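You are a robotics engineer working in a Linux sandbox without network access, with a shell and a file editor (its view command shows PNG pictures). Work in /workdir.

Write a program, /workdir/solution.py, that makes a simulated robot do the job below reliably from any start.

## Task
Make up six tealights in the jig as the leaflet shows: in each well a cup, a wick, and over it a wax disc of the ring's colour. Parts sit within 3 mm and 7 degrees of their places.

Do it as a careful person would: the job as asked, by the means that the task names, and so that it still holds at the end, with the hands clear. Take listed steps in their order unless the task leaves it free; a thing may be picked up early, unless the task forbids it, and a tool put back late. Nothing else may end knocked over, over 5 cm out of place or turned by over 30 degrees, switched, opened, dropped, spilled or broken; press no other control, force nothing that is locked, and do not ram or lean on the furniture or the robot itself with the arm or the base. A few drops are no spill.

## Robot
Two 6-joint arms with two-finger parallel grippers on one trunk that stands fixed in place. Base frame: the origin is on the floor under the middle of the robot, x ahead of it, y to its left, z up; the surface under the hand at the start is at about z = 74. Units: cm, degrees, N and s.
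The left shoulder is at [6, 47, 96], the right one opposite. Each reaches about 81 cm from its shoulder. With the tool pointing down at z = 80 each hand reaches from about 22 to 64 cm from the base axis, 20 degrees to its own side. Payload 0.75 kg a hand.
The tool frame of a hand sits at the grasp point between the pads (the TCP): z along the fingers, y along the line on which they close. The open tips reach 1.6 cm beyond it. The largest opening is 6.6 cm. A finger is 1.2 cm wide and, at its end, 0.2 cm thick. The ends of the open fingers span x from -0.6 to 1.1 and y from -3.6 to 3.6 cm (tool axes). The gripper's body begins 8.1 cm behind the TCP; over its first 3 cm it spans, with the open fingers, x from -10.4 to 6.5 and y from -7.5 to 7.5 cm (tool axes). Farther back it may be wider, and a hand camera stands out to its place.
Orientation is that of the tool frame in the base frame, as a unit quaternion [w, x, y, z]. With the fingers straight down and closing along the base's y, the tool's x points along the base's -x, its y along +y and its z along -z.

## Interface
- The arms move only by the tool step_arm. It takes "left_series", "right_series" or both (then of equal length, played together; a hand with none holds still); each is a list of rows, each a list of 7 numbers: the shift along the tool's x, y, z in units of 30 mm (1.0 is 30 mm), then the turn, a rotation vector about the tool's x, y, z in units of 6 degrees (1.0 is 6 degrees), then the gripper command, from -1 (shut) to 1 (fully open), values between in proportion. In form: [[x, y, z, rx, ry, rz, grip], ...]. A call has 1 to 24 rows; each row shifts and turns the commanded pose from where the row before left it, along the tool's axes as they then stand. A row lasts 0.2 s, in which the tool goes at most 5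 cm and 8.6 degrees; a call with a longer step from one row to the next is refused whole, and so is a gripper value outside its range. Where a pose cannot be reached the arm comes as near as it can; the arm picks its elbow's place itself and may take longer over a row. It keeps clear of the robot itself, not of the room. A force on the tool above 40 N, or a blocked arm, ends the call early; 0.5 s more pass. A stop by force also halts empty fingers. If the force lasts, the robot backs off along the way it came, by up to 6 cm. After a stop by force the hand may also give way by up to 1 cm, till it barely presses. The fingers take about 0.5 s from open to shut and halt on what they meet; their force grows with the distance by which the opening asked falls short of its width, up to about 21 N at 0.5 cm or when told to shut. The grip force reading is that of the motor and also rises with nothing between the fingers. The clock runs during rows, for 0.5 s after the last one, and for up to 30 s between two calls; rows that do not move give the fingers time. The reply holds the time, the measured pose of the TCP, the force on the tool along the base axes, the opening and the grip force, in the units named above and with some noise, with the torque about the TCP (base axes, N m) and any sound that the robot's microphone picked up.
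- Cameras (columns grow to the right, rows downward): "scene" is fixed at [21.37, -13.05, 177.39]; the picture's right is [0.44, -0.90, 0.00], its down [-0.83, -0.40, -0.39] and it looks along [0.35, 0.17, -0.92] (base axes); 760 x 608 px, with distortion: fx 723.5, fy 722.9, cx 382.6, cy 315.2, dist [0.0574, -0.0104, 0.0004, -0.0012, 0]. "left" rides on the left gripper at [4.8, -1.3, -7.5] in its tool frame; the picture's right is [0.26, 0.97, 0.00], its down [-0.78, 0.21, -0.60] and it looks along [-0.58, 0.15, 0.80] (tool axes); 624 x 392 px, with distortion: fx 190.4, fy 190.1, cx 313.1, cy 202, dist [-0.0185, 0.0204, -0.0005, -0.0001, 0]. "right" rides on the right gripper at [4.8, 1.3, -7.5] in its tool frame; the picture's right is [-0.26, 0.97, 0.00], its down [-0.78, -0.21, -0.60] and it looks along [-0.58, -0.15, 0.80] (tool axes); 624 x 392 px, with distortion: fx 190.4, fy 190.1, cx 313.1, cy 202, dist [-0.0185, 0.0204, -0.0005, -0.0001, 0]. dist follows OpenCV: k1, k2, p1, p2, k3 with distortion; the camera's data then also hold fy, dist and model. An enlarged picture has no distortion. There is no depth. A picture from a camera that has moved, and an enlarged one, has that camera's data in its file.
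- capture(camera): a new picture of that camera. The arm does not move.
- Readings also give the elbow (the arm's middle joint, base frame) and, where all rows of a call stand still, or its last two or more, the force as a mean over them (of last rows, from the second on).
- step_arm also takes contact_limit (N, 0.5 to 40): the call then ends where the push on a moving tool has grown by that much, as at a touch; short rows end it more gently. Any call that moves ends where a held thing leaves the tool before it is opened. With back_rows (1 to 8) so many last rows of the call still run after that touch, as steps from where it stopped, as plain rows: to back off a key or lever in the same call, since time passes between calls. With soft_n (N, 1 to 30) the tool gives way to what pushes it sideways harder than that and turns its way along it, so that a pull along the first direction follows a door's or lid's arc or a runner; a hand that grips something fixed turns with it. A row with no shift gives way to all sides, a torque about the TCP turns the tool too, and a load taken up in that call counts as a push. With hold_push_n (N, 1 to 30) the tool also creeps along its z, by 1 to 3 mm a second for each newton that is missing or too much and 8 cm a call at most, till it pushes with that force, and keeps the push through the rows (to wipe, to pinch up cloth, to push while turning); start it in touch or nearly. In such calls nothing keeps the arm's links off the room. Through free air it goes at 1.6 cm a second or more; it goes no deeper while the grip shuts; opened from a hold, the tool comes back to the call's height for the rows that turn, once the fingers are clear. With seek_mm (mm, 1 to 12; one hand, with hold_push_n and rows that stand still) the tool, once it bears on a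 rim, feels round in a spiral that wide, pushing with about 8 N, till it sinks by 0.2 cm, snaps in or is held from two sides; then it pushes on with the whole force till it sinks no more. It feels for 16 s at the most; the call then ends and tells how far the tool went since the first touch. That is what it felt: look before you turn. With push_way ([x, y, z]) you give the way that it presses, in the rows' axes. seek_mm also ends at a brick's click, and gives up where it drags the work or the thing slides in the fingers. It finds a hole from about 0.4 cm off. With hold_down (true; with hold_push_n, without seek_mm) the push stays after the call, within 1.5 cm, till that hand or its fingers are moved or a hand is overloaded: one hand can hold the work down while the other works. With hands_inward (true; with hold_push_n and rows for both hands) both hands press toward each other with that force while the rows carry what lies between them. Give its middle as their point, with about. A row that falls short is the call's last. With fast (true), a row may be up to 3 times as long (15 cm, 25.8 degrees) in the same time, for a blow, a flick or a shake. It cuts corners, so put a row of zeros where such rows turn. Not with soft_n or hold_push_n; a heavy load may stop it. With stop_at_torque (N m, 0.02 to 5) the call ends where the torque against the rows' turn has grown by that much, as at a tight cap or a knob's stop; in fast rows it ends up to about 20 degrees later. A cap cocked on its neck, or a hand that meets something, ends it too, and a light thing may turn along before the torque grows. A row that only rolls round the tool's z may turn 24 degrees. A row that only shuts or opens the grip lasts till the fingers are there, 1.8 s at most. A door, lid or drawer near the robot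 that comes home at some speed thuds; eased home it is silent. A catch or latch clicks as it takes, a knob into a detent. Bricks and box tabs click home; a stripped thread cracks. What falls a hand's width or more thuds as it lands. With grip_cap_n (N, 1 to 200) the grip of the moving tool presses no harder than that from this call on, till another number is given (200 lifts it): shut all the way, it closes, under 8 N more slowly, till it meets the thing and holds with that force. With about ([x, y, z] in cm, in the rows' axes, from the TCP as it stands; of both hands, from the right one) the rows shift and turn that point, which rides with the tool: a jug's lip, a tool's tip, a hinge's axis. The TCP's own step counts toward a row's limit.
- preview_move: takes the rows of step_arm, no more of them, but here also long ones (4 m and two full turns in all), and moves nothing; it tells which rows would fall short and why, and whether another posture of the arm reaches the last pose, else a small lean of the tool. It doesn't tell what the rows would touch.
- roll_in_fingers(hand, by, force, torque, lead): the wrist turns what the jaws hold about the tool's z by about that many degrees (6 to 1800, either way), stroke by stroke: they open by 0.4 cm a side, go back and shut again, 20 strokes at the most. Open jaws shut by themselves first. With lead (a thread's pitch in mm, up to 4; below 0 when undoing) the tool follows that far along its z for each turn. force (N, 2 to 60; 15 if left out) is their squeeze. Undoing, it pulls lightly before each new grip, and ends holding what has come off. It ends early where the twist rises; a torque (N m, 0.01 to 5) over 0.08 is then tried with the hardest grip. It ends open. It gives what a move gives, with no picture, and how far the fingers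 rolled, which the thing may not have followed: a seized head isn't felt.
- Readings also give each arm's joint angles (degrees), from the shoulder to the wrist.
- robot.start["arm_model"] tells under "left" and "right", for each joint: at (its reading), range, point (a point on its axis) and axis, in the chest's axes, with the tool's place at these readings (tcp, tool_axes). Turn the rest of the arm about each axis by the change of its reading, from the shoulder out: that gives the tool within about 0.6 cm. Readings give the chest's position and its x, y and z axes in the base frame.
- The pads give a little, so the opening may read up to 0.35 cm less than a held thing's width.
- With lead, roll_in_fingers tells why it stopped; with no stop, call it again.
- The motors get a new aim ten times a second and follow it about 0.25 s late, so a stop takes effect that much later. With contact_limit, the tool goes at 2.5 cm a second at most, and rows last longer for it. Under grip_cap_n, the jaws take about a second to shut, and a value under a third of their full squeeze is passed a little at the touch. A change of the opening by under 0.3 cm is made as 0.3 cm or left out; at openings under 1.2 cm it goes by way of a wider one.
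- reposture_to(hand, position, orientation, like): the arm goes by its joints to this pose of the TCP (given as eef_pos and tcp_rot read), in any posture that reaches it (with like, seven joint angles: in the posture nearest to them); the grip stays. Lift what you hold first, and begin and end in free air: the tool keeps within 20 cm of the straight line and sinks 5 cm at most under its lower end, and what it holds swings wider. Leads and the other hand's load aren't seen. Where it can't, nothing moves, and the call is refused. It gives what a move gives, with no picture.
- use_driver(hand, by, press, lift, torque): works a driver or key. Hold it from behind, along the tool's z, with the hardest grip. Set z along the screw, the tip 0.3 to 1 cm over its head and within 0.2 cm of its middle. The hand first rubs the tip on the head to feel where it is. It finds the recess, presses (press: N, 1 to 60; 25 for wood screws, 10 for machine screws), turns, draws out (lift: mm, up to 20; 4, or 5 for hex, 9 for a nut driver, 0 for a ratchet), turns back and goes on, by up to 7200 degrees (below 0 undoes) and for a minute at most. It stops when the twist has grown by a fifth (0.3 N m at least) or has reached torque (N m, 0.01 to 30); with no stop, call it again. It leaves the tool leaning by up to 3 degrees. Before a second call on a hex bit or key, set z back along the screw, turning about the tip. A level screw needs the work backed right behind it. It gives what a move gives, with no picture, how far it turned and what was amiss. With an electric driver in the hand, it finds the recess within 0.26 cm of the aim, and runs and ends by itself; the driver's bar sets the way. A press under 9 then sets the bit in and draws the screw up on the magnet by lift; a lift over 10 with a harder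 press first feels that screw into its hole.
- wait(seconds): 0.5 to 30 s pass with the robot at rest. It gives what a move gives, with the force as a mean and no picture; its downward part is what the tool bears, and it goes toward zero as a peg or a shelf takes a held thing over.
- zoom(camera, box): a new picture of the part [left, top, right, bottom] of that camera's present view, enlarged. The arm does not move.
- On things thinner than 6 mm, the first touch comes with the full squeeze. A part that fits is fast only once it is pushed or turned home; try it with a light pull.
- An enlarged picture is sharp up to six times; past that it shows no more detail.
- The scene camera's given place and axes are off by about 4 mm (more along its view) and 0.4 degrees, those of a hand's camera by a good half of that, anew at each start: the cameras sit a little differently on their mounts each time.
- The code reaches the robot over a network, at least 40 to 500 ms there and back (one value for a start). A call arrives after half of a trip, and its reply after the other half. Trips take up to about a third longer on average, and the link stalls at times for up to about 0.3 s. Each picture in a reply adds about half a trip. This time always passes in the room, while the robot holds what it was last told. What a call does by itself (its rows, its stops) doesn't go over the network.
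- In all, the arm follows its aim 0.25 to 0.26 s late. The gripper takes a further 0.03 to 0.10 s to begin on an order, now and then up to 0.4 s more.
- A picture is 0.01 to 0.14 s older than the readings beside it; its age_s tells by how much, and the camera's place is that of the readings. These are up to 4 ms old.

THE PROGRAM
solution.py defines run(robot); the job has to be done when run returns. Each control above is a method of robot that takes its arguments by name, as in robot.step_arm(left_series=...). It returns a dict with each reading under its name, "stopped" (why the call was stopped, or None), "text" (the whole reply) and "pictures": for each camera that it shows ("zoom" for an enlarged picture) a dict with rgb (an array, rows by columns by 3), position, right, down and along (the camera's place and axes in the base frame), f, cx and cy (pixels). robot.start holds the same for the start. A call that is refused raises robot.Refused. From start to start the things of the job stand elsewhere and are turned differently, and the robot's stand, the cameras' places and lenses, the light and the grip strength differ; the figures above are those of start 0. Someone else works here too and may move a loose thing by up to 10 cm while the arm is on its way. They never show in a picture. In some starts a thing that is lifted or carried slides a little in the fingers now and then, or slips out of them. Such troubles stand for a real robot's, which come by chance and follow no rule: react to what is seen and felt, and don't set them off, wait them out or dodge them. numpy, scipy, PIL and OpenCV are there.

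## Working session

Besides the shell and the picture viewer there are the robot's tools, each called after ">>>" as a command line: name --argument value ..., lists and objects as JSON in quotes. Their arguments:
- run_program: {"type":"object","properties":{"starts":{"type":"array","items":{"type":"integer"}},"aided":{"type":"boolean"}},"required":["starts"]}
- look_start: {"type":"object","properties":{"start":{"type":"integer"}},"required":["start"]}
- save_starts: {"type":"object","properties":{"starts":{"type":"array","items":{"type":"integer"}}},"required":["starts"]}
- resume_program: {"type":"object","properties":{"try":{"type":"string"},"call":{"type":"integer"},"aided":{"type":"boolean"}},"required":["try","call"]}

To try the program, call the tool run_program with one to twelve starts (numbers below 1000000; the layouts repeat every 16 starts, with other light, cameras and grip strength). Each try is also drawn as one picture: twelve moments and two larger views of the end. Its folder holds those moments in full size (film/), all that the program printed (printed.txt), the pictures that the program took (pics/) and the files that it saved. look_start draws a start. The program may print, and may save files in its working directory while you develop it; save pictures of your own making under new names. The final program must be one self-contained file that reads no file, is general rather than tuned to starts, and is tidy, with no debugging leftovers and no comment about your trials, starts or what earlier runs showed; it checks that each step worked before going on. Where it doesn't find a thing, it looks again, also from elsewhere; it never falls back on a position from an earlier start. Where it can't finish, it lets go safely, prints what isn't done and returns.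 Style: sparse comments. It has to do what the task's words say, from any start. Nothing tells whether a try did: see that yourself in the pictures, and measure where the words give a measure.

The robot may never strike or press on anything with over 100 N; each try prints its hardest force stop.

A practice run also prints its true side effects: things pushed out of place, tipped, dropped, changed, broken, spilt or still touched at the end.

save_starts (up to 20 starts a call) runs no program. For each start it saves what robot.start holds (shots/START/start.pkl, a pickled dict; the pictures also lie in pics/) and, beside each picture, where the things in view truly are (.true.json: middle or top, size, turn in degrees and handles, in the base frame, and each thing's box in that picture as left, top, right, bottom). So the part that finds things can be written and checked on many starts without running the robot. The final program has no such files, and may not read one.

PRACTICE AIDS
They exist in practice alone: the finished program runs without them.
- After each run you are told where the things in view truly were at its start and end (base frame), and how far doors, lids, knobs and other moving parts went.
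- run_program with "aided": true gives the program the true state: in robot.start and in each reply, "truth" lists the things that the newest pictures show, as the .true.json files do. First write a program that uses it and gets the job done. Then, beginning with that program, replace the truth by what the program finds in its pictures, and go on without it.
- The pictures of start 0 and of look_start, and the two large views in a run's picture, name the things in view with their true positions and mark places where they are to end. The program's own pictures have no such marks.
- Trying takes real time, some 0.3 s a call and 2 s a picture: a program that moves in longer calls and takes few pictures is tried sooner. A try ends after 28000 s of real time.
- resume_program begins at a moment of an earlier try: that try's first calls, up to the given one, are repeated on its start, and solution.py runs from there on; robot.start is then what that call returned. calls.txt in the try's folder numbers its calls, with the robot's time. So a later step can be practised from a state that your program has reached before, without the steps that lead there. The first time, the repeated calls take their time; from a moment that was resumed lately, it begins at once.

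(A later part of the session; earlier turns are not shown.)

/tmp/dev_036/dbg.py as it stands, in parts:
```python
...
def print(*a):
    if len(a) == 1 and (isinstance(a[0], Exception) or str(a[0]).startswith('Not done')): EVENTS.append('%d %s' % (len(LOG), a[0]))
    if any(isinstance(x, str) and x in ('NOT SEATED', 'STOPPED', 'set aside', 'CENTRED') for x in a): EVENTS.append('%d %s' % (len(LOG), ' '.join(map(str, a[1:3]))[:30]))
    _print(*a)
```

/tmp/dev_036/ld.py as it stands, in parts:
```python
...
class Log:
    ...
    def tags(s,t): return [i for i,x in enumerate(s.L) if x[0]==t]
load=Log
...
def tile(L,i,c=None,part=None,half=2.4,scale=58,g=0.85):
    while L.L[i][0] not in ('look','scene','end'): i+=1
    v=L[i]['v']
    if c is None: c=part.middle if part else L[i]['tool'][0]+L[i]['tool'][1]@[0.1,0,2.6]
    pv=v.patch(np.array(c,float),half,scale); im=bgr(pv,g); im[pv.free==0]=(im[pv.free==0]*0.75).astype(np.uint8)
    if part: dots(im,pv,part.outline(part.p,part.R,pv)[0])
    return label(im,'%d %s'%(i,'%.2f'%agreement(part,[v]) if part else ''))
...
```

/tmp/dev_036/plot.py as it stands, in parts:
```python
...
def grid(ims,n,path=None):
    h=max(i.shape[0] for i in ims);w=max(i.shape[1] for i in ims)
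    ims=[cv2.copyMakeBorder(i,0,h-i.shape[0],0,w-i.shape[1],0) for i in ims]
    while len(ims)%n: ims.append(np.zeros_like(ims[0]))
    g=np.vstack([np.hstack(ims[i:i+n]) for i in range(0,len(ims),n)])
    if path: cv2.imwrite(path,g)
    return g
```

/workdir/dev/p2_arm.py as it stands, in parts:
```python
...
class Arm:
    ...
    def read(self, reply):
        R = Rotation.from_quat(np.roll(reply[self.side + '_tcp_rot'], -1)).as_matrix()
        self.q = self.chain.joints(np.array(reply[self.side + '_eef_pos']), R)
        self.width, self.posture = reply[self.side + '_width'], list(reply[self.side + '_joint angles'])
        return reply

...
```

```bash
cd /workdir && cat dev/p7_do.py
```

```text
class Job(Bench):
    """The handling."""
    WORK = np.array([33.0, 0.0, Jig.TOP])  # where both arms reach all wells from above

    def __init__(self, robot):
        super().__init__(robot)
        self.troubles = Lost, Stopped, robot.Refused
        self.home, self.held, self.width, self.tried, self.visits = None, None, 0, [], [0] * len(Jig.WELLS)

    def shove(self, arm, goal, tolerance, twist):
        """Slide the jig with a fingertip till it is at the goal (place, yaw) within the tolerances."""
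        def remaining(offset, turned):
            return np.maximum(abs(offset) - tolerance / 2, 0) / 3.5 + np.maximum(deg(abs(turned)) - twist / 2, 0) / 12

        self.use(arm)
        goal = complex(*goal[0][:2]), goal[1]
        for _ in range(18):
            if abs(complex(*self.jig.p[:2]) - goal[0]) < tolerance and deg(abs(wrap(self.jig.yaw - goal[1]))) < twist:
                return
            gaps = self.table.gaps(self.table.heights(self.loose, with_jig=False))
            point, way, length, hooked = next_stroke(self.table, gaps, arm.chain.shoulder, goal, remaining,
                                                     self.lacking(CUP))
            self.stroke(arm, point, way, length, hooked)
            self.jig.p = self.jig.p + 0.7 * length * way
            self.follow_jig(arm)
        raise Lost('the jig does not slide into place')

    def stroke(self, arm, point, way, length, hooked):
        """One push or pull. A pull makes the soft arm rise, so it bears down as the load comes on."""
        R = leans(arm, point)
        tips = np.vstack([TIP, TIP * [1, -1, 1]]) @ np.swapaxes(R, 1, 2)
        offset = -tips.mean(1) * [1, 1, 0] - (tips[..., 2].min(1) + (0.55 if hooked else 0.9))[:, None] * UP
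        lead = ((tips + offset[:, None]) @ way).max(1)[:, None] * way
        start, end = point + offset - (2 * way if hooked else lead + 0.6 * way), point + offset - lead + length * way
        self.table.beware(self.table.heights(self.loose + self.placed, with_jig=False))
        cost = sum(strain(arm, p, R) - 40 * np.minimum(self.table.room(p, R, [0]), 0) for p in (start, end + 1.5 * way))
        k = np.argmin(cost + (np.maximum((0 if hooked else 0.3) - R[..., 2] @ way, 0) / 0.2) ** 2)
        start, end, R, arm.opening = start[k], end[k], R[k], 0.0
        arm.travel(start + 4 * UP, R, 82)
        arm.move(start, R, 1.2, learn=False)
        against = max(way @ unit((arm.chain.shoulder - point) * [1, 1, 0]), 0)
        press = (2.5 * against + 0.3 * hooked) * UP
        try:
            aim = end + (0.8 + 2 * against) * way - press
            arm.move([start + way, start + (1 + 2 * against) * way - press, aim], R, 0.6, learn=False)
            short = (end - arm.pose()[0]) @ way
            if short > 0.4:
                arm.move(aim + min(short, 1.5) * way, R, 0.6, learn=False)
        except Stopped:
            pass
        back = arm.pose()[0] - 0.5 * way
        arm.move([back, back + 4.5 * UP], R, learn=False)

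    def follow_jig(self, arm):
        arm.opening = OPEN
        arm.travel(*self.lookout(arm, self.jig.p, 10), 82)
        sight = self.sight_jig(arm, 5, 35)
        if sight:
            self.jig.place(*sight[:2])
        else:
            self.find_jig()
            self.use(arm)

    def over(self, p):
        return np.r_[p[:2], max(p[2] + 2.5, self.HOVER)]

    def choose_grasp(self, arm, part, well, like):
        """The best tool pose on the part, by preference one that can also seat it, and the width there."""
        shape, seat = part.shape, self.seat(part.shape, well)
        self.beware(well)
        onward = grasps(arm, self.table, replace(seat, p=seat.p + (shape.drop - 0.05) * UP), 0)[2].min(0)
        self.beware(shift=np.clip(self.table.hover(part), -0.3, 0.3) - 0.1 * (part.tilt > 60))
        p, R, cost = grasps(arm, self.table, part, 0.7)
        cost += HOLDS[shape][2] + np.minimum(onward, 7) + unlike(R, like)
        best = np.unravel_index(cost.argmin(), cost.shape)
        if np.isinf(cost[best]):
            self.loose.append(part)
            self.doubted.append(part.middle)
            raise Lost(f'no room to grip the {shape.name}')
        return p[best], R[best], HOLDS[shape][3][best[1]]

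    def pick(self, arm, part, well):
        """Take the part up, unless a close look shows that it sits in a well already."""
        self.use(arm)
        self.beware()
        (above, looking), like = self.lookout(arm, part.middle, 6), None
        for _ in range(4):
            part = self.examine(arm, part, above, looking)
            if part is None:
                return
            p, R, self.width = self.choose_grasp(arm, part, well, like)
            if unlike(R, looking) < 0.6:
                break
            above, looking, like = self.over(p), R, R
        self.reach_down(arm, p, R, self.width)
        self.held = centred(replace(part, in_cup=False).relative(*arm.pose()))
        arm.fingers(0, SQUEEZE)
        arm.move([p + unit(UP - R[2, 1] * R[:, 1]), self.over(p)], R, 1.2)
        self.inspect(arm, self.over(p), R)

    def reach_down(self, arm, p, R, width):
        arm.opening, way = width + SPARE, unit(UP - R[2, 1] * R[:, 1])
        arm.travel(self.over(p), R, self.HOVER)
        arm.move(p + 1.8 * way, R, 1.2)
        arm.move(p + 0.4 * way, R, 0.8)
        arm.settle(p, 0.1, 0.06, 6, keep_pressing=True)

    def inspect(self, arm, p, R):
        """Go to the pose, and see where the part is in the fingers against two backgrounds."""
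        views = []
        for point in (arm.within_reach(p + 1.6 * (R[:, 0] + arm.outward * R[:, 1]) * [1, 1, 0], R), p):
            self.go(arm, point, R)
            view = arm.look(cube(self.held.carried(*arm.pose()).middle, 2.2))
            views.append(view.relative(*view.tool))
        held = locate(self.held, views)
        if held.score < 0.27 or abs(arm.width - self.width) > 0.6:
            raise Lost(f'the {held.shape.name} is not in the fingers as it was')
        self.held = held

    def choose_delivery(self, arm, goal, drop, like=None, tilt=0):
        """Tool poses that bring the held part to the goal, or as near over it as the hand has room, with costs."""
        held = self.held
        p, R = deliveries(held, goal, arm.pose()[1] if like is None else like, tilt)
        if tilt:
            p = p + (goal.p[2] - held.carried(p[0], R[0]).surface()[:, 2].min()) * UP
        lift = np.maximum(-self.table.room(p, R, (self.width, self.width + SPARE)), 0)
        return p + lift[:, None] * UP, R, np.where(lift < drop, strain(arm, p, R) + 4 * lift + unlike(R, like), np.inf)

    def release(self, arm, R):
        """Let go, and look where the part has come to rest."""
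        part, p, self.held = self.held.carried(*arm.pose()), arm.pose()[0], None
        self.latest = part.p
        arm.fingers(self.width + SPARE)
        arm.move([p + UP, self.over(p)], R, 1.2)
        part = self.table.rest(part, part.middle + UP)
        try:
            part = self.examine(arm, part, self.over(p), R)
        except self.troubles:
            self.loose.append(replace(part, score=0.3))
            raise
        if part:
            self.loose.append(part)

    def examine(self, arm, part, p, R):
        """Look at a part from both sides; gives it as it lies, or nothing if it is now counted as placed."""
        well = self.well_under(part)
        for attempt in range(3):
            views = self.look_twice(arm, part, p, R)
            if self.claim(part, views):
                return None
            part = self.identify(part, views)
            if attempt == 2 or part.shape is not DISC or well is None or WICK not in self.stacks[well]:
                return part
            offset = part.middle - self.seat(DISC, well).middle
            if norm(offset[:2]) > 0.6 or offset[2] > 1.7 or part.tilt > 35:
                return part
            self.centre_disc(arm, well, unit((offset - part.axis) * [1, 1, 0]))

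    def centre_disc(self, arm, well, way):
        """Close the fingers along that way on a disc that hangs on the rim of its cup, so that it drops in."""
        seat = self.seat(DISC, well)
        self.beware(well)
        p, R, cost = grasps(arm, self.table, replace(seat, p=seat.p + UP), 0)
        cost += HOLDS[DISC][2] - 5 * abs(R[..., 1] @ way)
        best = np.unravel_index(cost.argmin(), cost.shape)
        if np.isfinite(cost[best]):
            width = HOLDS[DISC][3][best[1]]
            self.reach_down(arm, p[best], R[best], width)
            arm.fingers(0, SQUEEZE)
            arm.fingers(width + SPARE)
            arm.move(self.over(p[best]), R[best], 1.2)

    def set_aside(self, arm):
        """Stand the part on a free spot within easy reach, or else lay it there so that the next grip can."""
        held, gaps, points = self.held, self.table.gaps(self.table.heights(self.loose)), self.table.points
        reach = norm(points[..., :2] - arm.chain.shoulder[:2], axis=-1)
        merit = np.minimum(gaps, 9) - 0.5 * abs(reach - 42) - 0.3 * abs(norm(points - self.jig.p, axis=-1) - 25)
        for place in self.tried:
            merit -= 5 * (norm((points - place)[..., :2], axis=-1) < 5)
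        spot = Part(held.shape, np.r_[points.reshape(-1, 3)[merit.argmax(), :2], TABLE + 0.1], np.eye(3))
        self.tried.append(spot.p)
        self.beware()
        for tilt in (0, 8, 16, 24, 32, 45, 60, 75, 90, 100):
            p, R, cost = self.choose_delivery(arm, spot, 0.15, tilt=tilt)
            if tilt > 40 and held.shape is WICK:
                for k in np.flatnonzero(np.isfinite(cost))[::2]:
                    axis = unit(R[k] @ held.axis * [1, 1, 0]) * 0.98 - 0.19 * UP
                    lying = Part(WICK, spot.p + 0.65 * UP, upright(axis))
                    cost[k] += min((grasps(arm, self.table, lying, 0.1)[2] + HOLDS[WICK][2]).min(), 50) - 100
            if np.isfinite(cost.min()):
                break
        else:
            raise Lost(f'no way to set the {held.shape.name} down')
        p, R = p[cost.argmin()], R[cost.argmin()]
        arm.travel(self.over(p), R)
        arm.move(p + 0.4 * UP, R, 0.5)
        arm.settle(p, 0.3, 0.08, 4)
        self.tried = []
        self.release(arm, R)

    def check_jig(self, arm, well):
        """Look at the jig past the held part."""
        part = self.held.carried(*arm.pose())
        view = arm.look(cube(self.jig.wells[well], np.array([6, 6, 0])))
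        p, R, quality = self.fit_jig(view, self.jig.p, self.jig.R, [part], stiffness=(1, 1, 1, 1e7, 1e7, 3e4))
        if quality < 0.25:
            raise Lost('the jig has been moved')
        self.jig.place(p, R)

    def wick_tip(self, well, views):
        views = [view.without(self.held.carried(*view.tool).surface(), 0.1) for view in views]
        wick = self.stacks[well].pop(WICK).carried(self.jig.p, self.jig.R)
        if not self.claim(wick, views):
            self.loose.append(wick)
            raise Lost('the wick no longer stands in its place')
        wick = self.stacks[well][WICK].carried(self.jig.p, self.jig.R)
        return wick.p + WICK.height * wick.axis

    def insert(self, arm, well):
        """Seat the held part in the well or, where this grip does not allow it, set it down for another."""
        shape, R = self.held.shape, None
        for stage in range(2):
            self.beware(well)
            seat = self.seat(shape, well)
            p, R, cost = self.choose_delivery(arm, seat, shape.drop + 0.1 * stage, R)
            if np.isinf(cost.min()):
                return self.set_aside(arm)
            p, R = p[cost.argmin()], R[cost.argmin()]
            if stage:
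                break
            above = p + (self.HOVER + 0.2 - self.held.carried(p, R).p[2] - 1.4 * (shape is not DISC)) * UP
            views = []
            for side in (4, -4) * (shape is DISC):
                self.go(arm, arm.within_reach(above + (side * R[:, 1] - R[:, 0]) * [1, 1, 0], R), R)
                views.append(arm.look(cube(seat.p + 1.5 * UP, 2)))
            self.inspect(arm, above, R)
            self.check_jig(arm, well)
        end = self.held.carried(p, R).p
        if shape is CUP:
            stations = [(seat.p + (Jig.DEPTH + 0.25) * UP, 0.06, 0.15, 10), (end + 0.03 * UP, 0.12, 0.1, 3)]
        elif shape is WICK:
            end[2] = max(end[2], seat.p[2] + 0.2)
            stations = [(seat.p + 1.8 * UP, 0.3, 0.5, 3), (end, 0.05, 0.08, 12)]
        else:
            tip = self.wick_tip(well, views)
            stations = [(tip + 0.25 * UP, 0.05, 0.12, 16), (tip - 0.6 * UP, 0.3, 0.5, 3),
                        (seat.p + (CUP.height - shape.seat + 0.2) * UP, 0.05, 0.12, 12), (end, 0.12, 0.08, 3)]
        self.visits[well] += 1
        for point, *precision in stations:
            arm.move(point - R @ self.held.p, R, 0.5)
            arm.settle(point, *precision, point=self.held.p)
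            R = arm.pose()[1]
        self.release(arm, R)

    def transfer(self, shape):
        """Take the nearest part of this kind one step nearer to its well."""
        def effort(task):
            part, well = task
            shoulder = self.nearest_arm(part.p).chain.shoulder
            blocked = any(norm(other.middle - self.jig.wells[well]) < 4.2 for other in self.loose if other is not part)
            return norm(part.p - shoulder) + 0.1 * norm(self.jig.wells[well] - shoulder) + 200 * blocked \
                + 30 * (self.doubts(part.middle) + self.visits[well]) + 100 * max(0.6 - part.score, 0)

        if not self.wanted(shape) or self.missing(shape) and shape not in self.searched_in_vain:
            self.search(shape)
        part, well = min(self.wanted(shape), key=effort)
        arm, self.latest = self.nearest_arm(part.p), part.p
        self.loose.remove(part)
        self.pick(arm, part, well)
        if self.held:
            self.insert(arm, well)

    def get_clear(self):
        """After a mishap, lift the hand and set down what it may still hold."""
        arm = self.busy
        if arm:
            p, R = arm.pose()
            self.latest = p
            arm.move(self.over(p), R, 1.2, learn=False)
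            if self.held and arm.width > self.width - 1:
                self.set_aside(arm)
            self.held = None

    def persist(self, step, done, patience):
        """Repeat a step till the work is done, taking stock anew after each mishap."""
        shaken, best, idle = False, 0, 0
        while not done() and idle < patience:
            try:
                if shaken:
                    self.get_clear()
                    self.survey()
                shaken = False
                step()
            except self.troubles as trouble:
                print(trouble)
                shaken = True
                if 'left the tool' in str(trouble):
                    self.held = None
            best, idle = max(best, len(self.placed)), 0 if len(self.placed) > best else idle + 1
        return done()

    def begin(self):
        for arm in self.arms:
            arm.come_round()
            arm.park()
        self.survey()
        self.home, self.latest = (self.jig.p, self.jig.yaw), self.jig.p

    def advance(self):
        if norm(self.jig.p - self.WORK) > 4:
            arm = self.nearest_arm(self.jig.p)
            if not arm.sightings:
                self.calibrate(arm, 4)
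            self.shove(arm, (self.WORK, self.home[1]), 2.6, 20)
        for arm in self.arms:
            if len(arm.sightings) < 7:
                self.find_jig()
                self.calibrate(arm, 10)
        self.transfer(next(shape for shape in SHAPES if self.lacking(shape)))

    def jig_is_home(self):
        return norm(self.jig.p - self.home[0]) < 2.5 and deg(abs(wrap(self.jig.yaw - self.home[1]))) < 14

    def put_jig_back(self):
        self.shove(self.nearest_arm(self.home[0]), self.home, 1.5, 8)
        self.audit()

    def do(self):
        if not self.persist(self.begin, lambda: self.home is not None, 3):
            print('Not done: nothing is made up, as the jig was not found.')
            return
        for _ in range(2):
            finished = self.persist(self.advance, lambda: not self.lacking(DISC) or self.searched_in_vain[3:], 20)
            self.persist(self.get_clear, lambda: self.held is None, 3)
            self.persist(self.put_jig_back, self.jig_is_home, 4)
            if not finished or not self.lacking(DISC):
                break
        if not self.jig_is_home():
            print('Not done: the jig is not back in its place.')
        self.persist(lambda: self.use(None), lambda: self.busy is None, 3)
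        for shape in SHAPES:
            if self.lacking(shape):
                print(f'Not done: {len(self.lacking(shape))} of the wells lack their {shape.name}.')


def run(robot):
    Job(robot).do()
```

```bash
cd /workdir && cat dev/p4_parts.py && cat dev/ld.py && cat dev/dbg.py && cat dev/lg.sh
```

```text
# ---------------------------------------------------------------- parts

@dataclass(eq=False)
class Shape:
    """A turned part. Its pose is the middle of its underside and the direction of its axis."""
    name: str
    radius: float
    height: float
    circles: tuple
    pinch: float  # how far from its axis the fingers meet
    seat: float  # its height over the floor of a well
    drop: float  # the most that it may fall into its seat

    def outline(self, p, R, view, in_cup=False):
        """Points and tangents of the edges that the view can show; a shiny cup swallows all but stem and hole."""
        axis, eye = R[:, 2], view.position - p
        sunk = in_cup and axis[2] > 0.96
        front = unit(eye - (eye @ axis) * axis)
        side, above, away = np.cross(axis, front), eye @ axis, eye @ front
        points, tangents = [], []
        for radius, height, kind in self.circles:
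            angle = np.linspace(0, 2 * np.pi, int(16 + 22 * radius), endpoint=False)[:, None]
            out = np.cos(angle) * front + np.sin(angle) * side
            point, facing = radius * out + height * axis, np.cos(angle[:, 0]) * away > radius
            mouth = point + (eye - point) * (self.height - height) / max(above - height, 1e-3)
            seen = {'top': facing | (above > height), 'bottom': facing | (above < height),
                    'on top': above > height + 0.2 * away, 'beneath': above < height - 0.2 * away,
                    'inside': norm(mouth - self.height * axis, axis=1) < self.radius - 0.1,
                    'plate': facing | (abs(above) > 0.25 * away)}[kind]
            seen = seen & np.full(len(point), kind == 'on top' or not sunk)
            points.append(point[seen])
            tangents.append(np.cross(axis, out)[seen])
        radius, low = (STEM, 0.45) if self is WICK else (self.radius, 0.1)
        if away > 1.5 * radius and not (sunk and self is DISC):
            count = int(8 * (self.height - low) * away / norm(eye)) + 1
            heights = np.linspace(low, self.height - 0.1, count + 2)[1:-1, None]
            for sign in (-1, 1):
                out = radius / away * front + sign * np.sqrt(1 - (radius / away) ** 2) * side
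                points.append(radius * out + heights * axis)
                tangents.append(np.tile(axis, (count, 1)))
        if self is WICK:
            onward = unit(np.cross(side, eye - self.height * axis))
            onward *= np.sign(onward @ axis + 1e-9)
            angle = np.linspace([-1], [1], 4 + int(8 * away / norm(eye)))
            points.append((self.height - STEM) * axis + STEM * (np.cos(angle) * onward + np.sin(angle) * side))
            tangents.append(np.cos(angle) * side - np.sin(angle) * onward)
        points, tangents = p + np.vstack(points), np.vstack(tangents)
        seen = view.shows(points)
        return points[seen], tangents[seen], None


STEM = 0.115
# A cup would be crushed by a grip across it, so it is taken by its wall.
CUP = Shape('cup', 1.84, 1.5,
            ((1.84, 1.5, 'top'), (1.81, 0.03, 'bottom'), (1.77, 0.1, 'inside'), (0.88, 0.15, 'inside')),
            pinch=1.8, seat=0, drop=0.35)
WICK = Shape('wick', 0.735, 3.4, ((0.735, 0.05, 'plate'),), pinch=0, seat=0.1, drop=0.25)
DISC = Shape('disc', 1.7, 1.2, ((1.7, 1.2, 'top'), (1.7, 0, 'bottom'), (0.22, 1.2, 'on top'),
                                (1.06, 0, 'beneath'), (0.22, 0.44, 'beneath')),
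             pinch=0, seat=0.2, drop=1.1)
SHAPES = CUP, WICK, DISC


@dataclass(eq=False)
class Part:
    shape: Shape
    p: np.ndarray
    R: np.ndarray
    score: float = 0.0
    colour: str = ''
    in_cup: bool = False

    @property
    def axis(self):
        return self.R[:, 2]

    @property
    def middle(self):
        return self.p + self.axis * self.shape.height / 2

    @property
    def tilt(self):
        return angle_between(self.axis, UP)

    def outline(self, p, R, view):
        return self.shape.outline(p, R, view, self.in_cup)

    def surface(self):
        """Points on the part's outside."""
        shape, out = self.shape, heading(np.arange(48) * np.pi / 24) @ self.R.T
        rings = {WICK: [(0, h) for h in np.linspace(0, WICK.height, 18)], CUP: [(CUP.radius, CUP.height)],
                 DISC: [(r, DISC.height) for r in np.linspace(DISC.radius, 0.3, 4)]}[shape]
        return self.p + np.vstack([r * out + h * self.axis for r, h in [(shape.radius, 0)] + rings])

    def flipped(self):
        return replace(self, p=self.p + self.shape.height * self.axis, R=upright(-self.axis))

    def carried(self, p, R):
        """The part moved from a thing's own frame into the base frame."""
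        return replace(self, p=p + R @ self.p, R=R @ self.R)

    def relative(self, p, R):
        return self.carried(-R.T @ p, R.T)


def cone(*rings):
    """Directions given as rings of (tilt, count)."""
    return np.vstack([np.sin(rad(tilt)) * heading(np.arange(count) * 2 * np.pi / count) + np.cos(rad(tilt)) * UP
                      for tilt, count in rings])


USUAL = {CUP: cone((0, 1), (24, 8)), DISC: cone((0, 1), (26, 8)), WICK: cone((0, 1), (42, 16), (101, 36))}
RESTING = {CUP: cone((0, 1), (90, 24)), DISC: cone((0, 1), (90, 24), (180, 1)), WICK: cone((0, 1), (101, 36))}
LEANING = {CUP: cone((22, 12), (55, 12)), DISC: cone((25, 12), (55, 12)),
           WICK: cone(*((tilt, int(34 * np.sin(rad(tilt)))) for tilt in (12, 24, 35, 46, 57, 68, 79, 90, 112, 124)))}


def upright(axis):
    """A frame with this z axis and a level y axis."""
    side = unit(np.cross(UP, axis + [1e-4, 0, 0]))
    return np.stack([np.cross(side, axis), side, axis], -1)


def likeness(shape, axes, view, centre, reach, in_cup):
    """A patch of the view, and for each axis and pixel of it how well a part with its middle there fits."""
    patch, size = view.patch(centre, reach + 0.2, 11), 29
    field = cv2.GaussianBlur(np.dstack([patch.grain()] + [patch.ridges(7)] * (shape is WICK)), (0, 0), 0.8)
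    whole, maps = replace(patch, free=np.ones_like(patch.free)), []

    def cells(points):
        return tuple(np.clip(np.round(patch.project(points) - patch.centre).astype(int) + size, 0, 2 * size).T[::-1])

    for axis in axes:
        foot = centre - axis * shape.height / 2
        points, tangents, _ = shape.outline(foot, upright(axis), whole, in_cup)
        template = np.zeros((2 * size + 1, 2 * size + 1, field.shape[2]), np.float32)
        np.add.at(template[..., :2], cells(points), patch.expected_grain(points, tangents) / (len(points) + 10))
        if shape is WICK:
            onward = np.linspace(0.35, 1, 8)[:, None] * unit(axis - (axis @ patch.axes[:, 2]) * patch.axes[:, 2])
            np.add.at(template[..., 2], cells(foot + np.linspace(0.8, 3.2, 20)[:, None] * axis), 0.025)
            np.add.at(template[..., 2], cells(np.vstack([foot - onward, foot + WICK.height * axis + onward])), -0.03)
        maps.append(cv2.matchTemplate(field, template, cv2.TM_CCORR))
    return replace(patch, centre=patch.centre - size), np.array(maps)


def match(shape, axes, views, centre, reach, count, in_cup=False):
    """The poses within reach of the centre whose outlines best follow the edges. Only a second view gives depth."""
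    (patch, scores), *others = [likeness(shape, axes, view, centre, reach + 2.6, in_cup) for view in views]
    rays = np.indices(scores.shape[1:])[::-1].transpose(1, 2, 0) - patch.centre
    rays = np.dstack([rays / patch.f, np.ones(scores.shape[1:])]) @ patch.axes.T
    depths = norm(centre - patch.position) + (np.linspace(-2, 2, 17) if others else np.zeros(1))
    middles, scores = patch.position + depths[:, None, None, None] * rays, scores[:, None]
    for other, maps in others:
        u, v = np.clip(np.round(other.project(middles)).astype(int), 0, maps.shape[1] - 1).transpose(3, 0, 1, 2)
        scores = scores + maps[:, v, u]
    depth, scores, found = scores.argmax(1), scores.max(1) / len(views), []
    for _ in range(count):
        k, v, u = best = np.unravel_index(scores.argmax(), scores.shape)
        foot = middles[depth[best], v, u] - axes[k] * shape.height / 2
        found.append(Part(shape, foot, upright(axes[k]), scores[best], in_cup=in_cup))
        near, alike = (6, 17) if reach < 3 else (12, 181)
        scores[angle_between(axes, axes[k]) < alike, max(v - near, 0):v + near + 1, max(u - near, 0):u + near + 1] = -1
    return found


def agreement(part, views):
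    """How well the edges in the views run along the part's outline, from 0 to 1."""
    values = []
    for view in views:
        patch = view.patch(part.middle, 2.6, min(20, view.f / norm(part.middle - view.position)))
        points, tangents, _ = part.outline(part.p, part.R, patch)
        pixels = tuple(np.round(patch.project(points)[:, ::-1]).astype(int).T)
        values.append(dot(cv2.GaussianBlur(patch.grain(), (0, 0), 0.7)[pixels], patch.expected_grain(points, tangents)))
    values = np.concatenate(values)
    return float(values.sum() / (len(values) + 4 * len(views)))


def refine(part, views, spans=(0.3, 0.18, 0.1, 0.06), stiffness=(4, 4, 4, 10, 10, 10)):
    p, R, _ = align(part.outline, part.p, part.R, views, spans, stiffness)
    part = replace(part, p=p, R=R)
    return replace(part, score=agreement(part, views))


def face(part, view):
    """Log colours over the end of a cup or disc that is turned to the camera."""
    end = part.middle + np.sign(part.axis @ (view.position - part.middle)) * part.axis * part.shape.height / 2
    points = end + np.linspace(0.55, 1.35, 4)[:, None, None] * (heading(np.arange(16) * np.pi / 8) @ part.R.T)
    return np.log(view.colour(points) + 5)[view.shows(points)]


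def colour_name(redness):
    return 'red' if redness > 0.22 else 'green' if redness < -0.14 else 'cream'


def stem_shows(wick, view, on_mat):
    """Whether a pale yellow line runs along the wick and ends at its tip, unlike a mat's brown edge or a scratch."""
    side = np.cross(wick.axis, unit(view.position - wick.middle))
    points = wick.p + np.r_[np.linspace(1, 3.2, 12), 3.6, 3.72, 3.85, 4.2, 4.6][:, None, None] * wick.axis
    points = points + np.array([[-0.3], [0.3], [-0.06], [0], [0.06]]) * unit(side)
    colours, seen = np.log(view.colour(points) + 5), view.shows(points[:, 3])
    red, yellow = colours[..., 0], colours[..., 0] - colours[..., 2]
    brighter, yellower = (x[:, 2:].max(1, keepdims=True) - x[:, :2] for x in (red, yellow))
    if wick.tilt < 10:
        return norm(side) < 0.3 or np.mean(((yellower.max(1) > 0.06) | (brighter.max(1) > 0.6))[:12] & seen[:12]) > 0.3
    stem = seen & (brighter.min(1) > (0.55 if on_mat else -0.04)) & (yellower.min(1) > 0.02) & (yellower.max(1) < 0.3)
    stem &= on_mat | (yellower.min(1) > 0.07)
    return stem[:12].sum() > max(0.45 * seen[:12].sum(), 2) and (wick.tilt < 60 or stem[12:].sum() < 2)


def ends_show(wick, view):
    """From 0 to 1, how well the foot stands out on both sides and the stem's colour stops at the tip."""
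    def differ(a, b):
        step = np.log(view.colour(a) + 5).mean(1) - np.log(view.colour(b) + 5).mean(1)
        change = 0.4 * abs(step.mean(-1)) + np.ptp(step, axis=-1)
        return np.where(view.shows(a).all(1) & view.shows(b).all(1), np.clip(change / 0.12 - 0.25, 0, 1), 0.5)

    sight = unit(view.position - wick.middle)
    side, short = unit(np.cross(wick.axis, sight)), np.array([[-0.06], [0], [0.06]])
    across = np.array([[[-1]], [[1]]]) * side
    foot = differ(*(wick.p + 0.04 * wick.axis + (radius + short) * across for radius in (0.55, 0.95))).min()
    stem, tip = (wick.p + (height + short[None]) * wick.axis for height in (2.4, 3.22))
    beyond = wick.p + WICK.height * wick.axis + (0.25 + short[None]) * np.cross(sight, side)
    return (foot + min(1 - differ(stem, tip)[0], differ(stem, beyond)[0])) / 2


def plausible(part, view, on_mat):
    """Whether the colours fit: wax is even, a cup is uneven and grey."""
    if part.shape is WICK:
        return stem_shows(part, view, on_mat)
    colours = face(part, view)
    if len(colours) < 16:
        return False
    spread = np.subtract(*np.percentile(colours[:, 1], (88, 12)))
    if part.shape is DISC:
        return spread < (0.08 if view.tool is None else 0.25)
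    bright = np.exp(np.percentile(colours[:, 1], 70)) > 0.45 * np.percentile(view.image[::8, ::8, 1], 90)
    return bright and spread > 0.08 and np.ptp(np.median(colours, 0)) < 0.3


def distinct(parts):
    """The best of each cluster of sightings."""
    kept = []
    for part in sorted(parts, key=lambda part: 0.08 * (part.tilt > 10) - part.score):
        if all(norm((part.middle - other.middle)[:2]) > 1.9 for other in kept):
            kept.append(part)
    return kept
import pickle,sys,glob,time,numpy as np,cv2
sys.path.insert(0,'/workdir/dev')
from plot import *
import os
for f in sorted(glob.glob('/workdir/dev/p[0-9]_*.py')): exec(compile(open(f).read(),f,'exec'))
np.set_printoptions(precision=2,suppress=True,linewidth=220)
Part.__repr__ = lambda s: '<%s%s %s t%.0f@%.0f s%.2f>' % (s.colour[:1], s.shape.name, s.p, s.tilt, deg(np.arctan2(s.axis[1], s.axis[0])), s.score)
def unpack(v):
    if isinstance(v,list): return [unpack(x) for x in v]
    if isinstance(v,tuple) and len(v) and isinstance(v[0],str):
        if v[0]=='part': return Part({'cup':CUP,'wick':WICK,'disc':DISC}[v[1]],*v[2:])
        if v[0]=='view':
            im=v[1] if v[1].ndim==3 else cv2.imdecode(v[1],1); sh=im.shape[:2]
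            return View(im.astype(np.float32),*v[2:6],np.unpackbits(v[6])[:sh[0]*sh[1]].reshape(sh) if len(v)>6 else np.pad(np.ones(np.subtract(sh,6),np.uint8),3))
    return v
class Log:
    def __init__(s,run): s.L=pickle.load(open(glob.glob(f'/workdir/runs/{run}*/log.pkl')[0],'rb'))
    def __len__(s): return len(s.L)
    def __getitem__(s,i):
        d={k:unpack(v) for k,v in s.L[i][1].items()}
        if 'tool' in d: d['v'].tool=d['tool']
        return d
    def tags(s,t): return [i for i,x in enumerate(s.L) if x[0]==t]
load=Log
def bgr(v,g=0.7): return np.ascontiguousarray((255*(np.clip(v.image,0,255)/255)**g).astype(np.uint8)[...,::-1])
def dots(im,v,P,c=(0,0,255),r=1):
    for u in v.project(np.reshape(P,(-1,3))): cv2.circle(im,(int(round(u[0]*8)),int(round(u[1]*8))),r*8,c,-1,cv2.LINE_AA,3)
    return im
def label(im,t): cv2.putText(im,str(t),(3,14),0,.45,(0,255,255)); return im
def show(L,items,path,n=4,half=2.8,scale=62,raw=False):
    """items: (look index, part index or Part or None)"""
    ims=[]
    for i,j in items:
        v=L[i]['v']; part=L[j]['part'] if isinstance(j,int) else j
        if isinstance(part,Part): pv=v.patch(part.middle,half,scale)
        else: pv=v.patch(part,half,scale)
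        im=bgr(pv); im[pv.free==0]=(im[pv.free==0]*0.75).astype(np.uint8)
        if isinstance(part,Part) and not raw: dots(im,pv,part.shape.outline(part.p,part.R,pv)[0])
        ims.append(label(im,'%d %s'%(i,'%.2f'%agreement(part,[v]) if isinstance(part,Part) else '')))
    grid(ims,n,path)
def rh_map(items,rs,hs):
    """edge strength along circles (r,h) about the part's axis; items: (view, p, R)"""
    out=np.zeros((len(hs),len(rs))); ang=np.linspace(0,2*np.pi,90,endpoint=False)
    for v,p,R in items:
        o=heading(ang)@R.T; t=heading(ang+np.pi/2)@R.T
        for a,h in enumerate(hs):
            P=p+h*R[:,2]+rs[:,None,None]*o
            n=unit(np.cross(P-v.position,t))
            c=norm(v.colour(P+0.015*n)-v.colour(P-0.015*n),axis=-1); c=c/(c+20)
            out[a]+=(c*v.shows(P)).mean(1)
    return out/len(items)
def rh_show(M,rs,hs,k=4):
    im=cv2.resize((255*(M-M.min())/np.ptp(M)).astype(np.uint8),None,fx=k,fy=k,interpolation=cv2.INTER_CUBIC); im=cv2.cvtColor(im,8)[::-1].copy()
    from scipy.ndimage import maximum_filter
    pk=np.argwhere((M==maximum_filter(M,9))&(M>M.min()+0.45*np.ptp(M)))
    for a,b in pk: cv2.putText(im,'%.2f,%.2f'%(rs[b],hs[a]),(max(0,b*k-70),max(10,im.shape[0]-a*k-6)),0,.4,(0,255,255))
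    print([(round(rs[b],3),round(hs[a],2),round(M[a,b],2)) for a,b in pk])
    return im
def tile(L,i,c=None,part=None,half=2.4,scale=58,g=0.85):
    while L.L[i][0] not in ('look','scene','end'): i+=1
    v=L[i]['v']
    if c is None: c=part.middle if part else L[i]['tool'][0]+L[i]['tool'][1]@[0.1,0,2.6]
    pv=v.patch(np.array(c,float),half,scale); im=bgr(pv,g); im[pv.free==0]=(im[pv.free==0]*0.75).astype(np.uint8)
    if part: dots(im,pv,part.outline(part.p,part.R,pv)[0])
    return label(im,'%d %s'%(i,'%.2f'%agreement(part,[v]) if part else ''))
def bench(L,k=0):
    b=Bench.__new__(Bench); s=L[L.tags('survey')[k]]; t=L[L.tags('table')[0]]
    b.jig=Jig(); b.jig.p,b.jig.R=s['jig']; b.stacks=[{} for _ in range(6)]; b.doubted=[]; b.loose=[]; b.white=s['white']; b.colours=s['colours']
    T=Table.__new__(Table); T.jig=b.jig; T.floor=t['floor'].astype(float).round(2); T.fixed=t['fixed'].astype(float).round(2); T.sure=cv2.erode(T.floor,np.ones((5,5))); b.table=T; T.back=t['back']
    T.points=np.dstack([T.CORNER+np.indices(T.CELLS).transpose(1,2,0)*T.PITCH,np.full(T.CELLS,T.MAT_TOP)]); T.off_mat=T.distances(T.floor==TABLE); T.near=T.far=T.fixed
    return b
def truth(start,name):
    import json
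    return [t for t in json.load(open(f'/workdir/shots/{start%16}/pics/000_scene.true.json'))['things'] if name in t['name']]


# ---- development only
import pickle, time, json
np.set_printoptions(precision=2, suppress=True, linewidth=200)
LOG = []; SENDS = []
def pack(v):
    if isinstance(v, View): return ('view', cv2.imencode('.jpg', np.clip(v.image + .5, 0, 255).astype(np.uint8), [1, 97, cv2.IMWRITE_JPEG_SAMPLING_FACTOR, cv2.IMWRITE_JPEG_SAMPLING_FACTOR_444])[1], v.position, v.axes, v.f, v.centre, np.packbits(v.free))
    if isinstance(v, Part): return ('part', v.shape.name, v.p, v.R, v.score, v.colour, v.in_cup)
    if isinstance(v, list): return [pack(x) for x in v]
    return v
def keep(tag, **kw):
    LOG.append((tag, {k: pack(v) for k, v in kw.items()}))
def dump():
    keep('sends', s=tuple(SENDS))
    pickle.dump(LOG, open('log.pkl', 'wb'))
def say(*a):
    print('%4d %5.0f' % (len(LOG), NOW[0]), *[('%.2f' % x if isinstance(x, (float, np.floating)) else x) for x in a])
NOW = [0, None]; LAST = [None, None]
def wrapm(cls, name, after):
    f = getattr(cls, name)
    def g(self, *a, **k):
        r = f(self, *a, **k); after(self, r, *a, **k); return r
    setattr(cls, name, g)
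def _read(s, r, *a): NOW[0] = r.get('t', NOW[0]); NOW[1] = r
wrapm(Arm, 'read', _read)
wrapm(Arm, 'look', lambda s, v, *a: keep('look', v=v, side=s.side, tool=s.pose(), width=s.width, t=NOW[0]))
wrapm(Scene, 'look', lambda s, v, *a: keep('scene', v=v))
Part.__repr__ = lambda s: '<%s%s %s t%.0f@%.0f s%.2f>' % (s.colour[:1], s.shape.name, s.p, s.tilt, deg(np.arctan2(s.axis[1], s.axis[0])), s.score)
def truth(robot):
    return robot.capture(camera='scene').get('truth')
def trace():
    def ident(s, r, part, views, *a): say('  ident', r, 'hover %.2f' % s.table.hover(r)); keep('ident', part=r, prior=part, n=len(views))
    wrapm(Bench, 'identify', ident)
    fi = Job.inspect
    fl = locate
    def loc(held, views):
        LAST[1] = fl(held, views); return LAST[1]
    fr = refine
    def ref(*a, **k):
        LAST[0] = fr(*a, **k); return LAST[0]
    globals()['locate'], globals()['refine'] = loc, ref
    def insp(s, arm, *a):
        held = s.held; LAST[1] = None
        try: fi(s, arm, *a)
        finally:
            if LAST[1]: told(arm, held, LAST[1])
    def told(arm, held, r):
        say('  held', r.p, 'beta %.0f' % angle_between(r.axis, -UP), 'd', r.p - held.p, '%.1f deg' % angle_between(r.axis, held.axis), 's%.2f' % r.score, 'w', arm.width)
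        keep('held', part=r.carried(*arm.pose()), prior=held.carried(*arm.pose()))
    Job.inspect = insp
    def cg(s, r, arm, part, *a):
        w = r[2]; r = r[:2]; h = part.relative(*r); say('  grasp', arm.side, 'DIA' if part.shape is WICK and w > 1 else 'FACE' if part.shape is WICK and abs(h.axis[1]) > .7 else '', 'tilt %.0f beta %.0f' % (angle_between(r[1][:, 2], -UP), angle_between(h.axis, -UP)), h.p, 'q', deg(arm.solve(*r)).round(), 'room', s.table.room(r[0][None], r[1][None], (w, w + SPARE)))
    wrapm(Job, 'choose_grasp', cg)
    def st(s, r, p, *a, point=np.zeros(3), **k):
        t, R = s.pose(); say('    settle', (10 * (t + R @ point - p)).round(1), a, NOW[1][s.side + '_ft_force'])
    wrapm(Arm, 'settle', st)
    fc = Bench.claim
    def sd(s, part, views):
        well = s.well_under(part); LAST[0] = None; seat = well is not None and s.seat(part.shape, well); r = fc(s, part, views); fit = LAST[0]
        if fit:
            say('SEATED' if r else 'NOT SEATED', well, fit, 'off', fit.middle - seat.middle); keep('claim', part=fit, ok=r)
        return r
    Bench.claim = sd
    def sv(s, r):
        say('survey', s.jig.p, deg(s.jig.yaw), [int(sum(p.shape is h and p.score > .5 for p in s.loose)) for h in SHAPES], [len(s.lacking(h)) for h in SHAPES])
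        keep('survey', loose=s.loose, jig=(s.jig.p, s.jig.R), colours=s.colours, white=s.white)
        if not any(t == 'table' for t, _ in LOG): keep('table', floor=s.table.floor.astype('f4'), fixed=s.table.fixed.astype('f4'), back=s.table.back)
    wrapm(Bench, 'survey', sv)
    fs = Arm.send
    def send(s, commands, **k):
        try: fs(s, commands, **k)
        except Stopped as e: say('STOPPED', e); raise
        finally: SENDS.append((len(LOG), s.side, len(commands), s.aim, s.command, s.q, s.lag(s.q), NOW[1][s.side + '_ft_force']))
    Arm.send = send
    wrapm(Job, 'centre_disc', lambda *a: say('CENTRED', 'disc'))
    def sa(s, r, arm): say('set aside')
    wrapm(Job, 'set_aside', sa)
    def stroked(s, r, arm, point, way, length, hooked):
        say('stroke', point, way[:2], length, hooked, 'from', s.jig.p, deg(s.jig.yaw))
    wrapm(Job, 'stroke', stroked)
    f = Bench.fit_jig
    def fj(s, view, p, R, extra=(), **k):
        r = f(s, view, p, R, extra, **k)
        if len(extra): say('  jig d', r[0] - p, '%.2f deg q%.2f' % (deg(rotvec(r[1] @ R.T)[2]), r[2]))
        return r
    Bench.fit_jig = fj
    def cal(s, r):
        q, position, axes = (np.array(c) for c in zip(*s.sightings)); p, R = s.camera(q); spin = rotvec(R @ np.swapaxes(axes, 1, 2))
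        shift = p - position + np.cross(spin, 12 * axes[..., 2])
        say('cal', s.side, len(q), deg(q[-1]).round(), 'rms mm %.2f deg %.2f' % (10 * shift.std(), deg(spin.std())))
    wrapm(Arm, 'calibrate', cal)

def summary(job):
    print(' ' * 2000)
    print('t %.0f' % NOW[0], 'placed', len(job.placed), 'events:', '; '.join(EVENTS).replace('NOT SEATED', 'NS').replace('set aside', 'SA')[:600])
EVENTS = []
_print = print
def print(*a):
    if len(a) == 1 and (isinstance(a[0], Exception) or str(a[0]).startswith('Not done')): EVENTS.append('%d %s' % (len(LOG), a[0]))
    if any(isinstance(x, str) and x in ('NOT SEATED', 'STOPPED', 'set aside', 'CENTRED') for x in a): EVENTS.append('%d %s' % (len(LOG), ' '.join(map(str, a[1:3]))[:30]))
    _print(*a)
#!/bin/sh
# lg.sh run from to
awk -v a=$2 -v b=$3 '{ if ($1 ~ /^[0-9]+$/) n=$1; if (n>=a && n<=b) print }' /workdir/runs/$1/printed.txt | grep -v "^  *$\|^t [0-9]" | sed 's/   */ /g' | cut -c1-150
```

```bash
cd /workdir && sh dev/lg.sh 039_start16 78 215 | cut -c1-200
```

```text
 78 405 held [ 0.31 -1.74 2.5 ] beta 2 d [-0.02 0.03 -0.02] 2.3 deg s0.63 w 0.08
 80 405 jig d [-0.02 -0.02 0.01] 0.03 deg q0.69
 80 413 settle [-0.1 0.2 -0.1] (0.06, 0.15, 10) [4.1, -6.5, -0.9]
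 80 415 settle [-0.1 0.6 0.3] (0.12, 0.1, 3) [-0.2, 2.4, 7.6]
 82 423 SEATED 0 <cup [26.65 3.5 75.54] t2@122 s0.69> off [ 0. 0.1 -0.03]
 85 428 NOT SEATED 1 <cup [31.17 8.29 75.62] t10@141 s0.56> off [-0.03 0.08 0.05]
 86 428 ident <cup [31.11 8.46 76.19] t18@101 s0.54> hover 0.07
 87 428 grasp left tilt 13 beta 8 [-0.13 1.8 2.37] q [-55. 48. -92. -17. 37. -2.] room [0.61]
 87 436 settle [ 0.4 -0.3 0.3] (0.1, 0.06, 6) [-0.6, 0.0, -2.0]
 89 443 held [0.65 1.78 2.85] beta 15 d [ 0.76 -0.02 0.45] 6.6 deg s0.24 w 0.00
the cup is not in the fingers as it was
 90 454 settle [ 0.9 -0.1 0.8] (0.3, 0.08, 4) [-4.8, 4.8, 2.4]
no cup there
 112 468 survey [33.76 1.42 76.2 ] -42.51 [4, 6, 6] [5, 6, 6]
 119 527 NOT SEATED 1 <cup [31.12 8.27 75.68] t9@128 s0.55> off [-0.07 0.05 0.12]
 120 527 ident <cup [31.08 8.24 75.65] t11@141 s0.56> hover -0.26
 121 527 grasp left tilt 6 beta 7 [-0.13 -1.8 2.37] q [-57. 45. -85. 5. 45. 8.] room [0.4]
 121 536 settle [-0.1 -0.1 0.2] (0.1, 0.06, 6) [-0.1, 0.4, -1.4]
 123 544 held [ 0.67 -1.85 2.78] beta 7 d [ 0.79 -0.05 0.39] 0.5 deg s0.30 w 0.00
 126 549 held [ 1.08 -1.86 2.93] beta 7 d [ 0.4 -0.01 0.14] 0.2 deg s0.33 w 0.00
 128 549 jig d [ 0.02 -0.03 0.01] -0.01 deg q0.75
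 128 556 settle [-0.5 0.2 -0.6] (0.06, 0.15, 10) [1.4, -2.6, 3.0]
 128 560 settle [ 0.3 -0.6 0.7] (0.12, 0.1, 3) [-4.7, 6.0, -1.5]
 130 568 NOT SEATED 1 <cup [31.2 8.23 75.56] t7@134 s0.51> off [-0. 0.01 -0.01]
 131 568 ident <cup [30.95 8.36 75.36] t0@-173 s0.50> hover -0.19
 134 575 ident <cup [47.35 26.77 74.93] t0@-162 s0.69> hover 0.03
 135 575 grasp left tilt 0 beta 0 [ 0.08 -1.8 2.3 ] q [-23. 43. -83. -2. 48. -1.] room [0.58]
 135 584 settle [-0.4 0.7 0.4] (0.1, 0.06, 6) [-5.8, 3.4, -2.3]
 137 591 held [ 0.32 -1.78 2.47] beta 1 d [0.32 0.02 0.13] 1.1 deg s0.66 w 0.12
 140 597 held [ 0.36 -1.76 2.52] beta 2 d [0.04 0.02 0.05] 1.3 deg s0.68 w 0.12
 142 597 jig d [-0.03 0.03 -0.02] -0.02 deg q0.71
 142 604 settle [ 0.4 -0.3 0.6] (0.06, 0.15, 10) [-4.9, 7.0, -1.9]
 142 608 settle [-0.7 0.5 0.3] (0.12, 0.1, 3) [-4.9, 6.9, 2.6]
 144 615 SEATED 3 <cup [35.96 3.91 75.56] t1@128 s0.70> off [-0.03 0.07 0.02]
 147 624 ident <cup [56.4 45.5 74.44] t19@89 s0.59> hover -0.15
 148 624 grasp left tilt 15 beta 7 [ 0.29 -1.8 2.37] q [ 8. 38. -78. -22. 46. -18.] room [0.46]
 150 632 ident <cup [56.39 45.52 74.47] t19@89 s0.52> hover -0.11
 151 632 grasp left tilt 15 beta 7 [ 0.29 -1.8 2.37] q [ 8. 39. -79. -21. 46. -18.] room [0.47]
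 151 641 settle [-0. -0.3 -0.3] (0.1, 0.06, 6) [-1.3, 0.6, 3.0]
 153 648 held [ 0.48 -1.78 2.37] beta 7 d [0.22 0.02 0.04] 0.4 deg s0.58 w 0.16
 156 658 held [ 0.5 -1.76 2.36] beta 7 d [ 0.02 0.02 -0.02] 0.5 deg s0.61 w 0.16
 158 658 jig d [-0.02 0.02 0.01] 0.04 deg q0.74
 158 664 settle [ 0.3 -0.3 0.3] (0.06, 0.15, 10) [1.2, -3.1, -1.6]
 158 667 settle [0. 0.2 0.6] (0.12, 0.1, 3) [-3.3, 5.9, 2.9]
 160 674 SEATED 2 <cup [31.48 -0.96 75.6 ] t1@107 s0.71> off [-0.02 0.04 0.05]
 163 682 ident <cup [56.69 27.67 74.86] t0@-177 s0.70> hover -0.04
 164 682 grasp left tilt 8 beta 8 [ 0.29 -1.8 2.37] q [-18. 34. -66. -1. 49. -1.] room [0.58]
 164 692 settle [ 0.3 -0.3 0.6] (0.1, 0.06, 6) [-2.8, 0.8, 2.4]
 166 699 held [ 0.47 -1.76 2.42] beta 7 d [0.13 0.04 0. ] 0.5 deg s0.70 w 0.12
 169 706 held [ 0.48 -1.75 2.39] beta 8 d [ 0.01 0.01 -0.03] 1.4 deg s0.61 w 0.12
 171 706 jig d [-0.01 -0. -0.01] -0.02 deg q0.73
 171 711 settle [ 0.2 -0. 1.2] (0.06, 0.15, 10) [-6.2, 6.6, -1.8]
 171 713 settle [-0.6 0.7 0.6] (0.12, 0.1, 3) [-2.0, 3.8, 6.4]
 173 721 SEATED 5 <cup [40.76 -0.49 75.64] t1@-170 s0.66> off [-0.07 0.09 0.1 ]
 176 727 NOT SEATED 1 <cup [31.09 8.3 75.69] t8@130 s0.51> off [-0.06 0.04 0.14]
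 177 727 ident <cup [31.2 8.55 75.85] t0@31 s0.50> hover 0.30
 178 727 grasp left tilt 7 beta 7 [ 0.29 -1.8 2.52] q [-54. 47. -90. -2. 38. 6.] room [0.08]
 178 735 settle [-0.5 0.1 0.1] (0.1, 0.06, 6) [-5.4, 6.5, 2.2]
 180 742 held [ 0.89 -1.82 2.86] beta 1 d [ 0.64 -0.02 0.31] 6.2 deg s0.22 w 0.00
the cup is not in the fingers as it was
 181 755 settle [ 1.1 -1.1 0.1] (0.3, 0.08, 4) [-4.2, 3.8, -1.3]
no cup there
 203 770 survey [33.75 1.42 76.2 ] -42.50 [1, 6, 6] [2, 6, 6]
 207 821 ident <cup [67.87 39.69 74.49] t24@0 s0.66> hover -0.24
 208 821 grasp left tilt 14 beta 38 [ 1.11 -1.8 2.2 ] q [ -5. 20. -39. 0. 55. -5.] room [1.28]
 208 834 settle [-1.5 0.3 -1.6] (0.1, 0.06, 6) [-6.5, 0.0, -0.5]
 210 842 held [ 0.93 -1.77 2.14] beta 33 d [-0. 0.03 0.06] 4.8 deg s0.55 w 0.20
 213 852 held [ 0.94 -1.76 2.11] beta 33 d [ 0.01 0.01 -0.03] 0.1 deg s0.62 w 0.20
 215 852 jig d [-0.03 0.04 -0.03] 0.03 deg q0.76
 215 857 settle [ 0.3 -0.3 1.1] (0.06, 0.15, 10) [-5.2, 6.5, -0.1]
 215 859 settle [-0.1 -0.5 0.7] (0.12, 0.1, 3) [1.7, -1.3, 3.9]
```

```bash
cd /workdir && cat > /tmp/u1.py <<'E'
exec(open('/workdir/dev/ld.py').read())
L=load('039_start16')
s=L.tags('survey'); print(s)
print(L[s[0]]['loose'])
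print(L[s[1]]['loose'])
c=[31.15,8.25,76.3]
ims=[tile(L,i,c=c,half=3.2,scale=45) for i in (83,84,117,118,128,129,174,175)]
ims+=[tile(L,i,c=[26.65,3.5,76.3],half=3.2,scale=45) for i in (80,81)]
ims+=[tile(L,i,c=[35.96,3.91,76.3],half=3.2,scale=45) for i in (142,143)]
grid(ims,4,'/tmp/a.png')
E
python3 /tmp/u1.py
```

```text
[21, 112, 203]
[<cup [56.78 27.64 74.99] t3@43 s0.72>, <cup [47.37 26.76 74.96] t2@175 s0.70>, <cup [50.01 42.66 74.95] t2@-117 s0.69>, <cup [67.91 39.71 74.73] t23@1 s0.65>, <cup [56.4  45.49 74.64] t20@91 s0.64>, <cup [67.89 27.99 75.69] t26@-134 s0.42>, <wick [59.39 34.57 74.91] t1@-140 s0.80>, <wick [62.18 30.06 74.91] t0@-140 s0.79>, <wick [51.67 28.29 74.91] t0@-125 s0.79>, <wick [ 52.42 -15.59  74.91] t1@162 s0.77>, <wick [56.53 -9.22 74.9 ] t0@163 s0.74>, <wick [ 58.93 -12.37  74.91] t1@165 s0.73>, <cdisc [ 47.98 -19.89  74.92] t1@132 s0.94>, <cdisc [65.65 -9.24 74.94] t1@-179 s0.93>, <gdisc [ 53.12 -26.69  74.92] t1@134 s0.93>, <rdisc [ 60.38 -27.23  74.94] t1@148 s0.92>, <gdisc [51.84 -8.11 74.91] t0@-105 s0.88>, <rdisc [ 68.2  -26.91  74.75] t26@2 s0.85>]
[<cup [56.78 27.64 74.99] t3@43 s0.72>, <cup [47.37 26.76 74.96] t2@175 s0.70>, <cup [67.91 39.71 74.73] t23@1 s0.65>, <cup [56.4  45.48 74.64] t20@91 s0.64>, <cup [67.91 27.97 75.7 ] t26@-138 s0.38>, <wick [59.39 34.57 74.91] t0@-136 s0.80>, <wick [62.18 30.06 74.91] t0@-142 s0.80>, <wick [51.67 28.29 74.91] t0@-127 s0.79>, <wick [ 52.42 -15.59  74.91] t1@162 s0.77>, <wick [56.53 -9.22 74.9 ] t0@162 s0.75>, <wick [ 58.93 -12.37  74.91] t1@165 s0.73>, <cdisc [ 47.98 -19.89  74.92] t1@132 s0.94>, <cdisc [65.65 -9.24 74.94] t1@-179 s0.93>, <gdisc [ 53.13 -26.68  74.92] t1@145 s0.93>, <rdisc [ 60.38 -27.23  74.94] t1@146 s0.92>, <gdisc [51.84 -8.11 74.91] t0@-105 s0.88>, <rdisc [ 68.2  -26.91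  74.75] t26@2 s0.85>]
```

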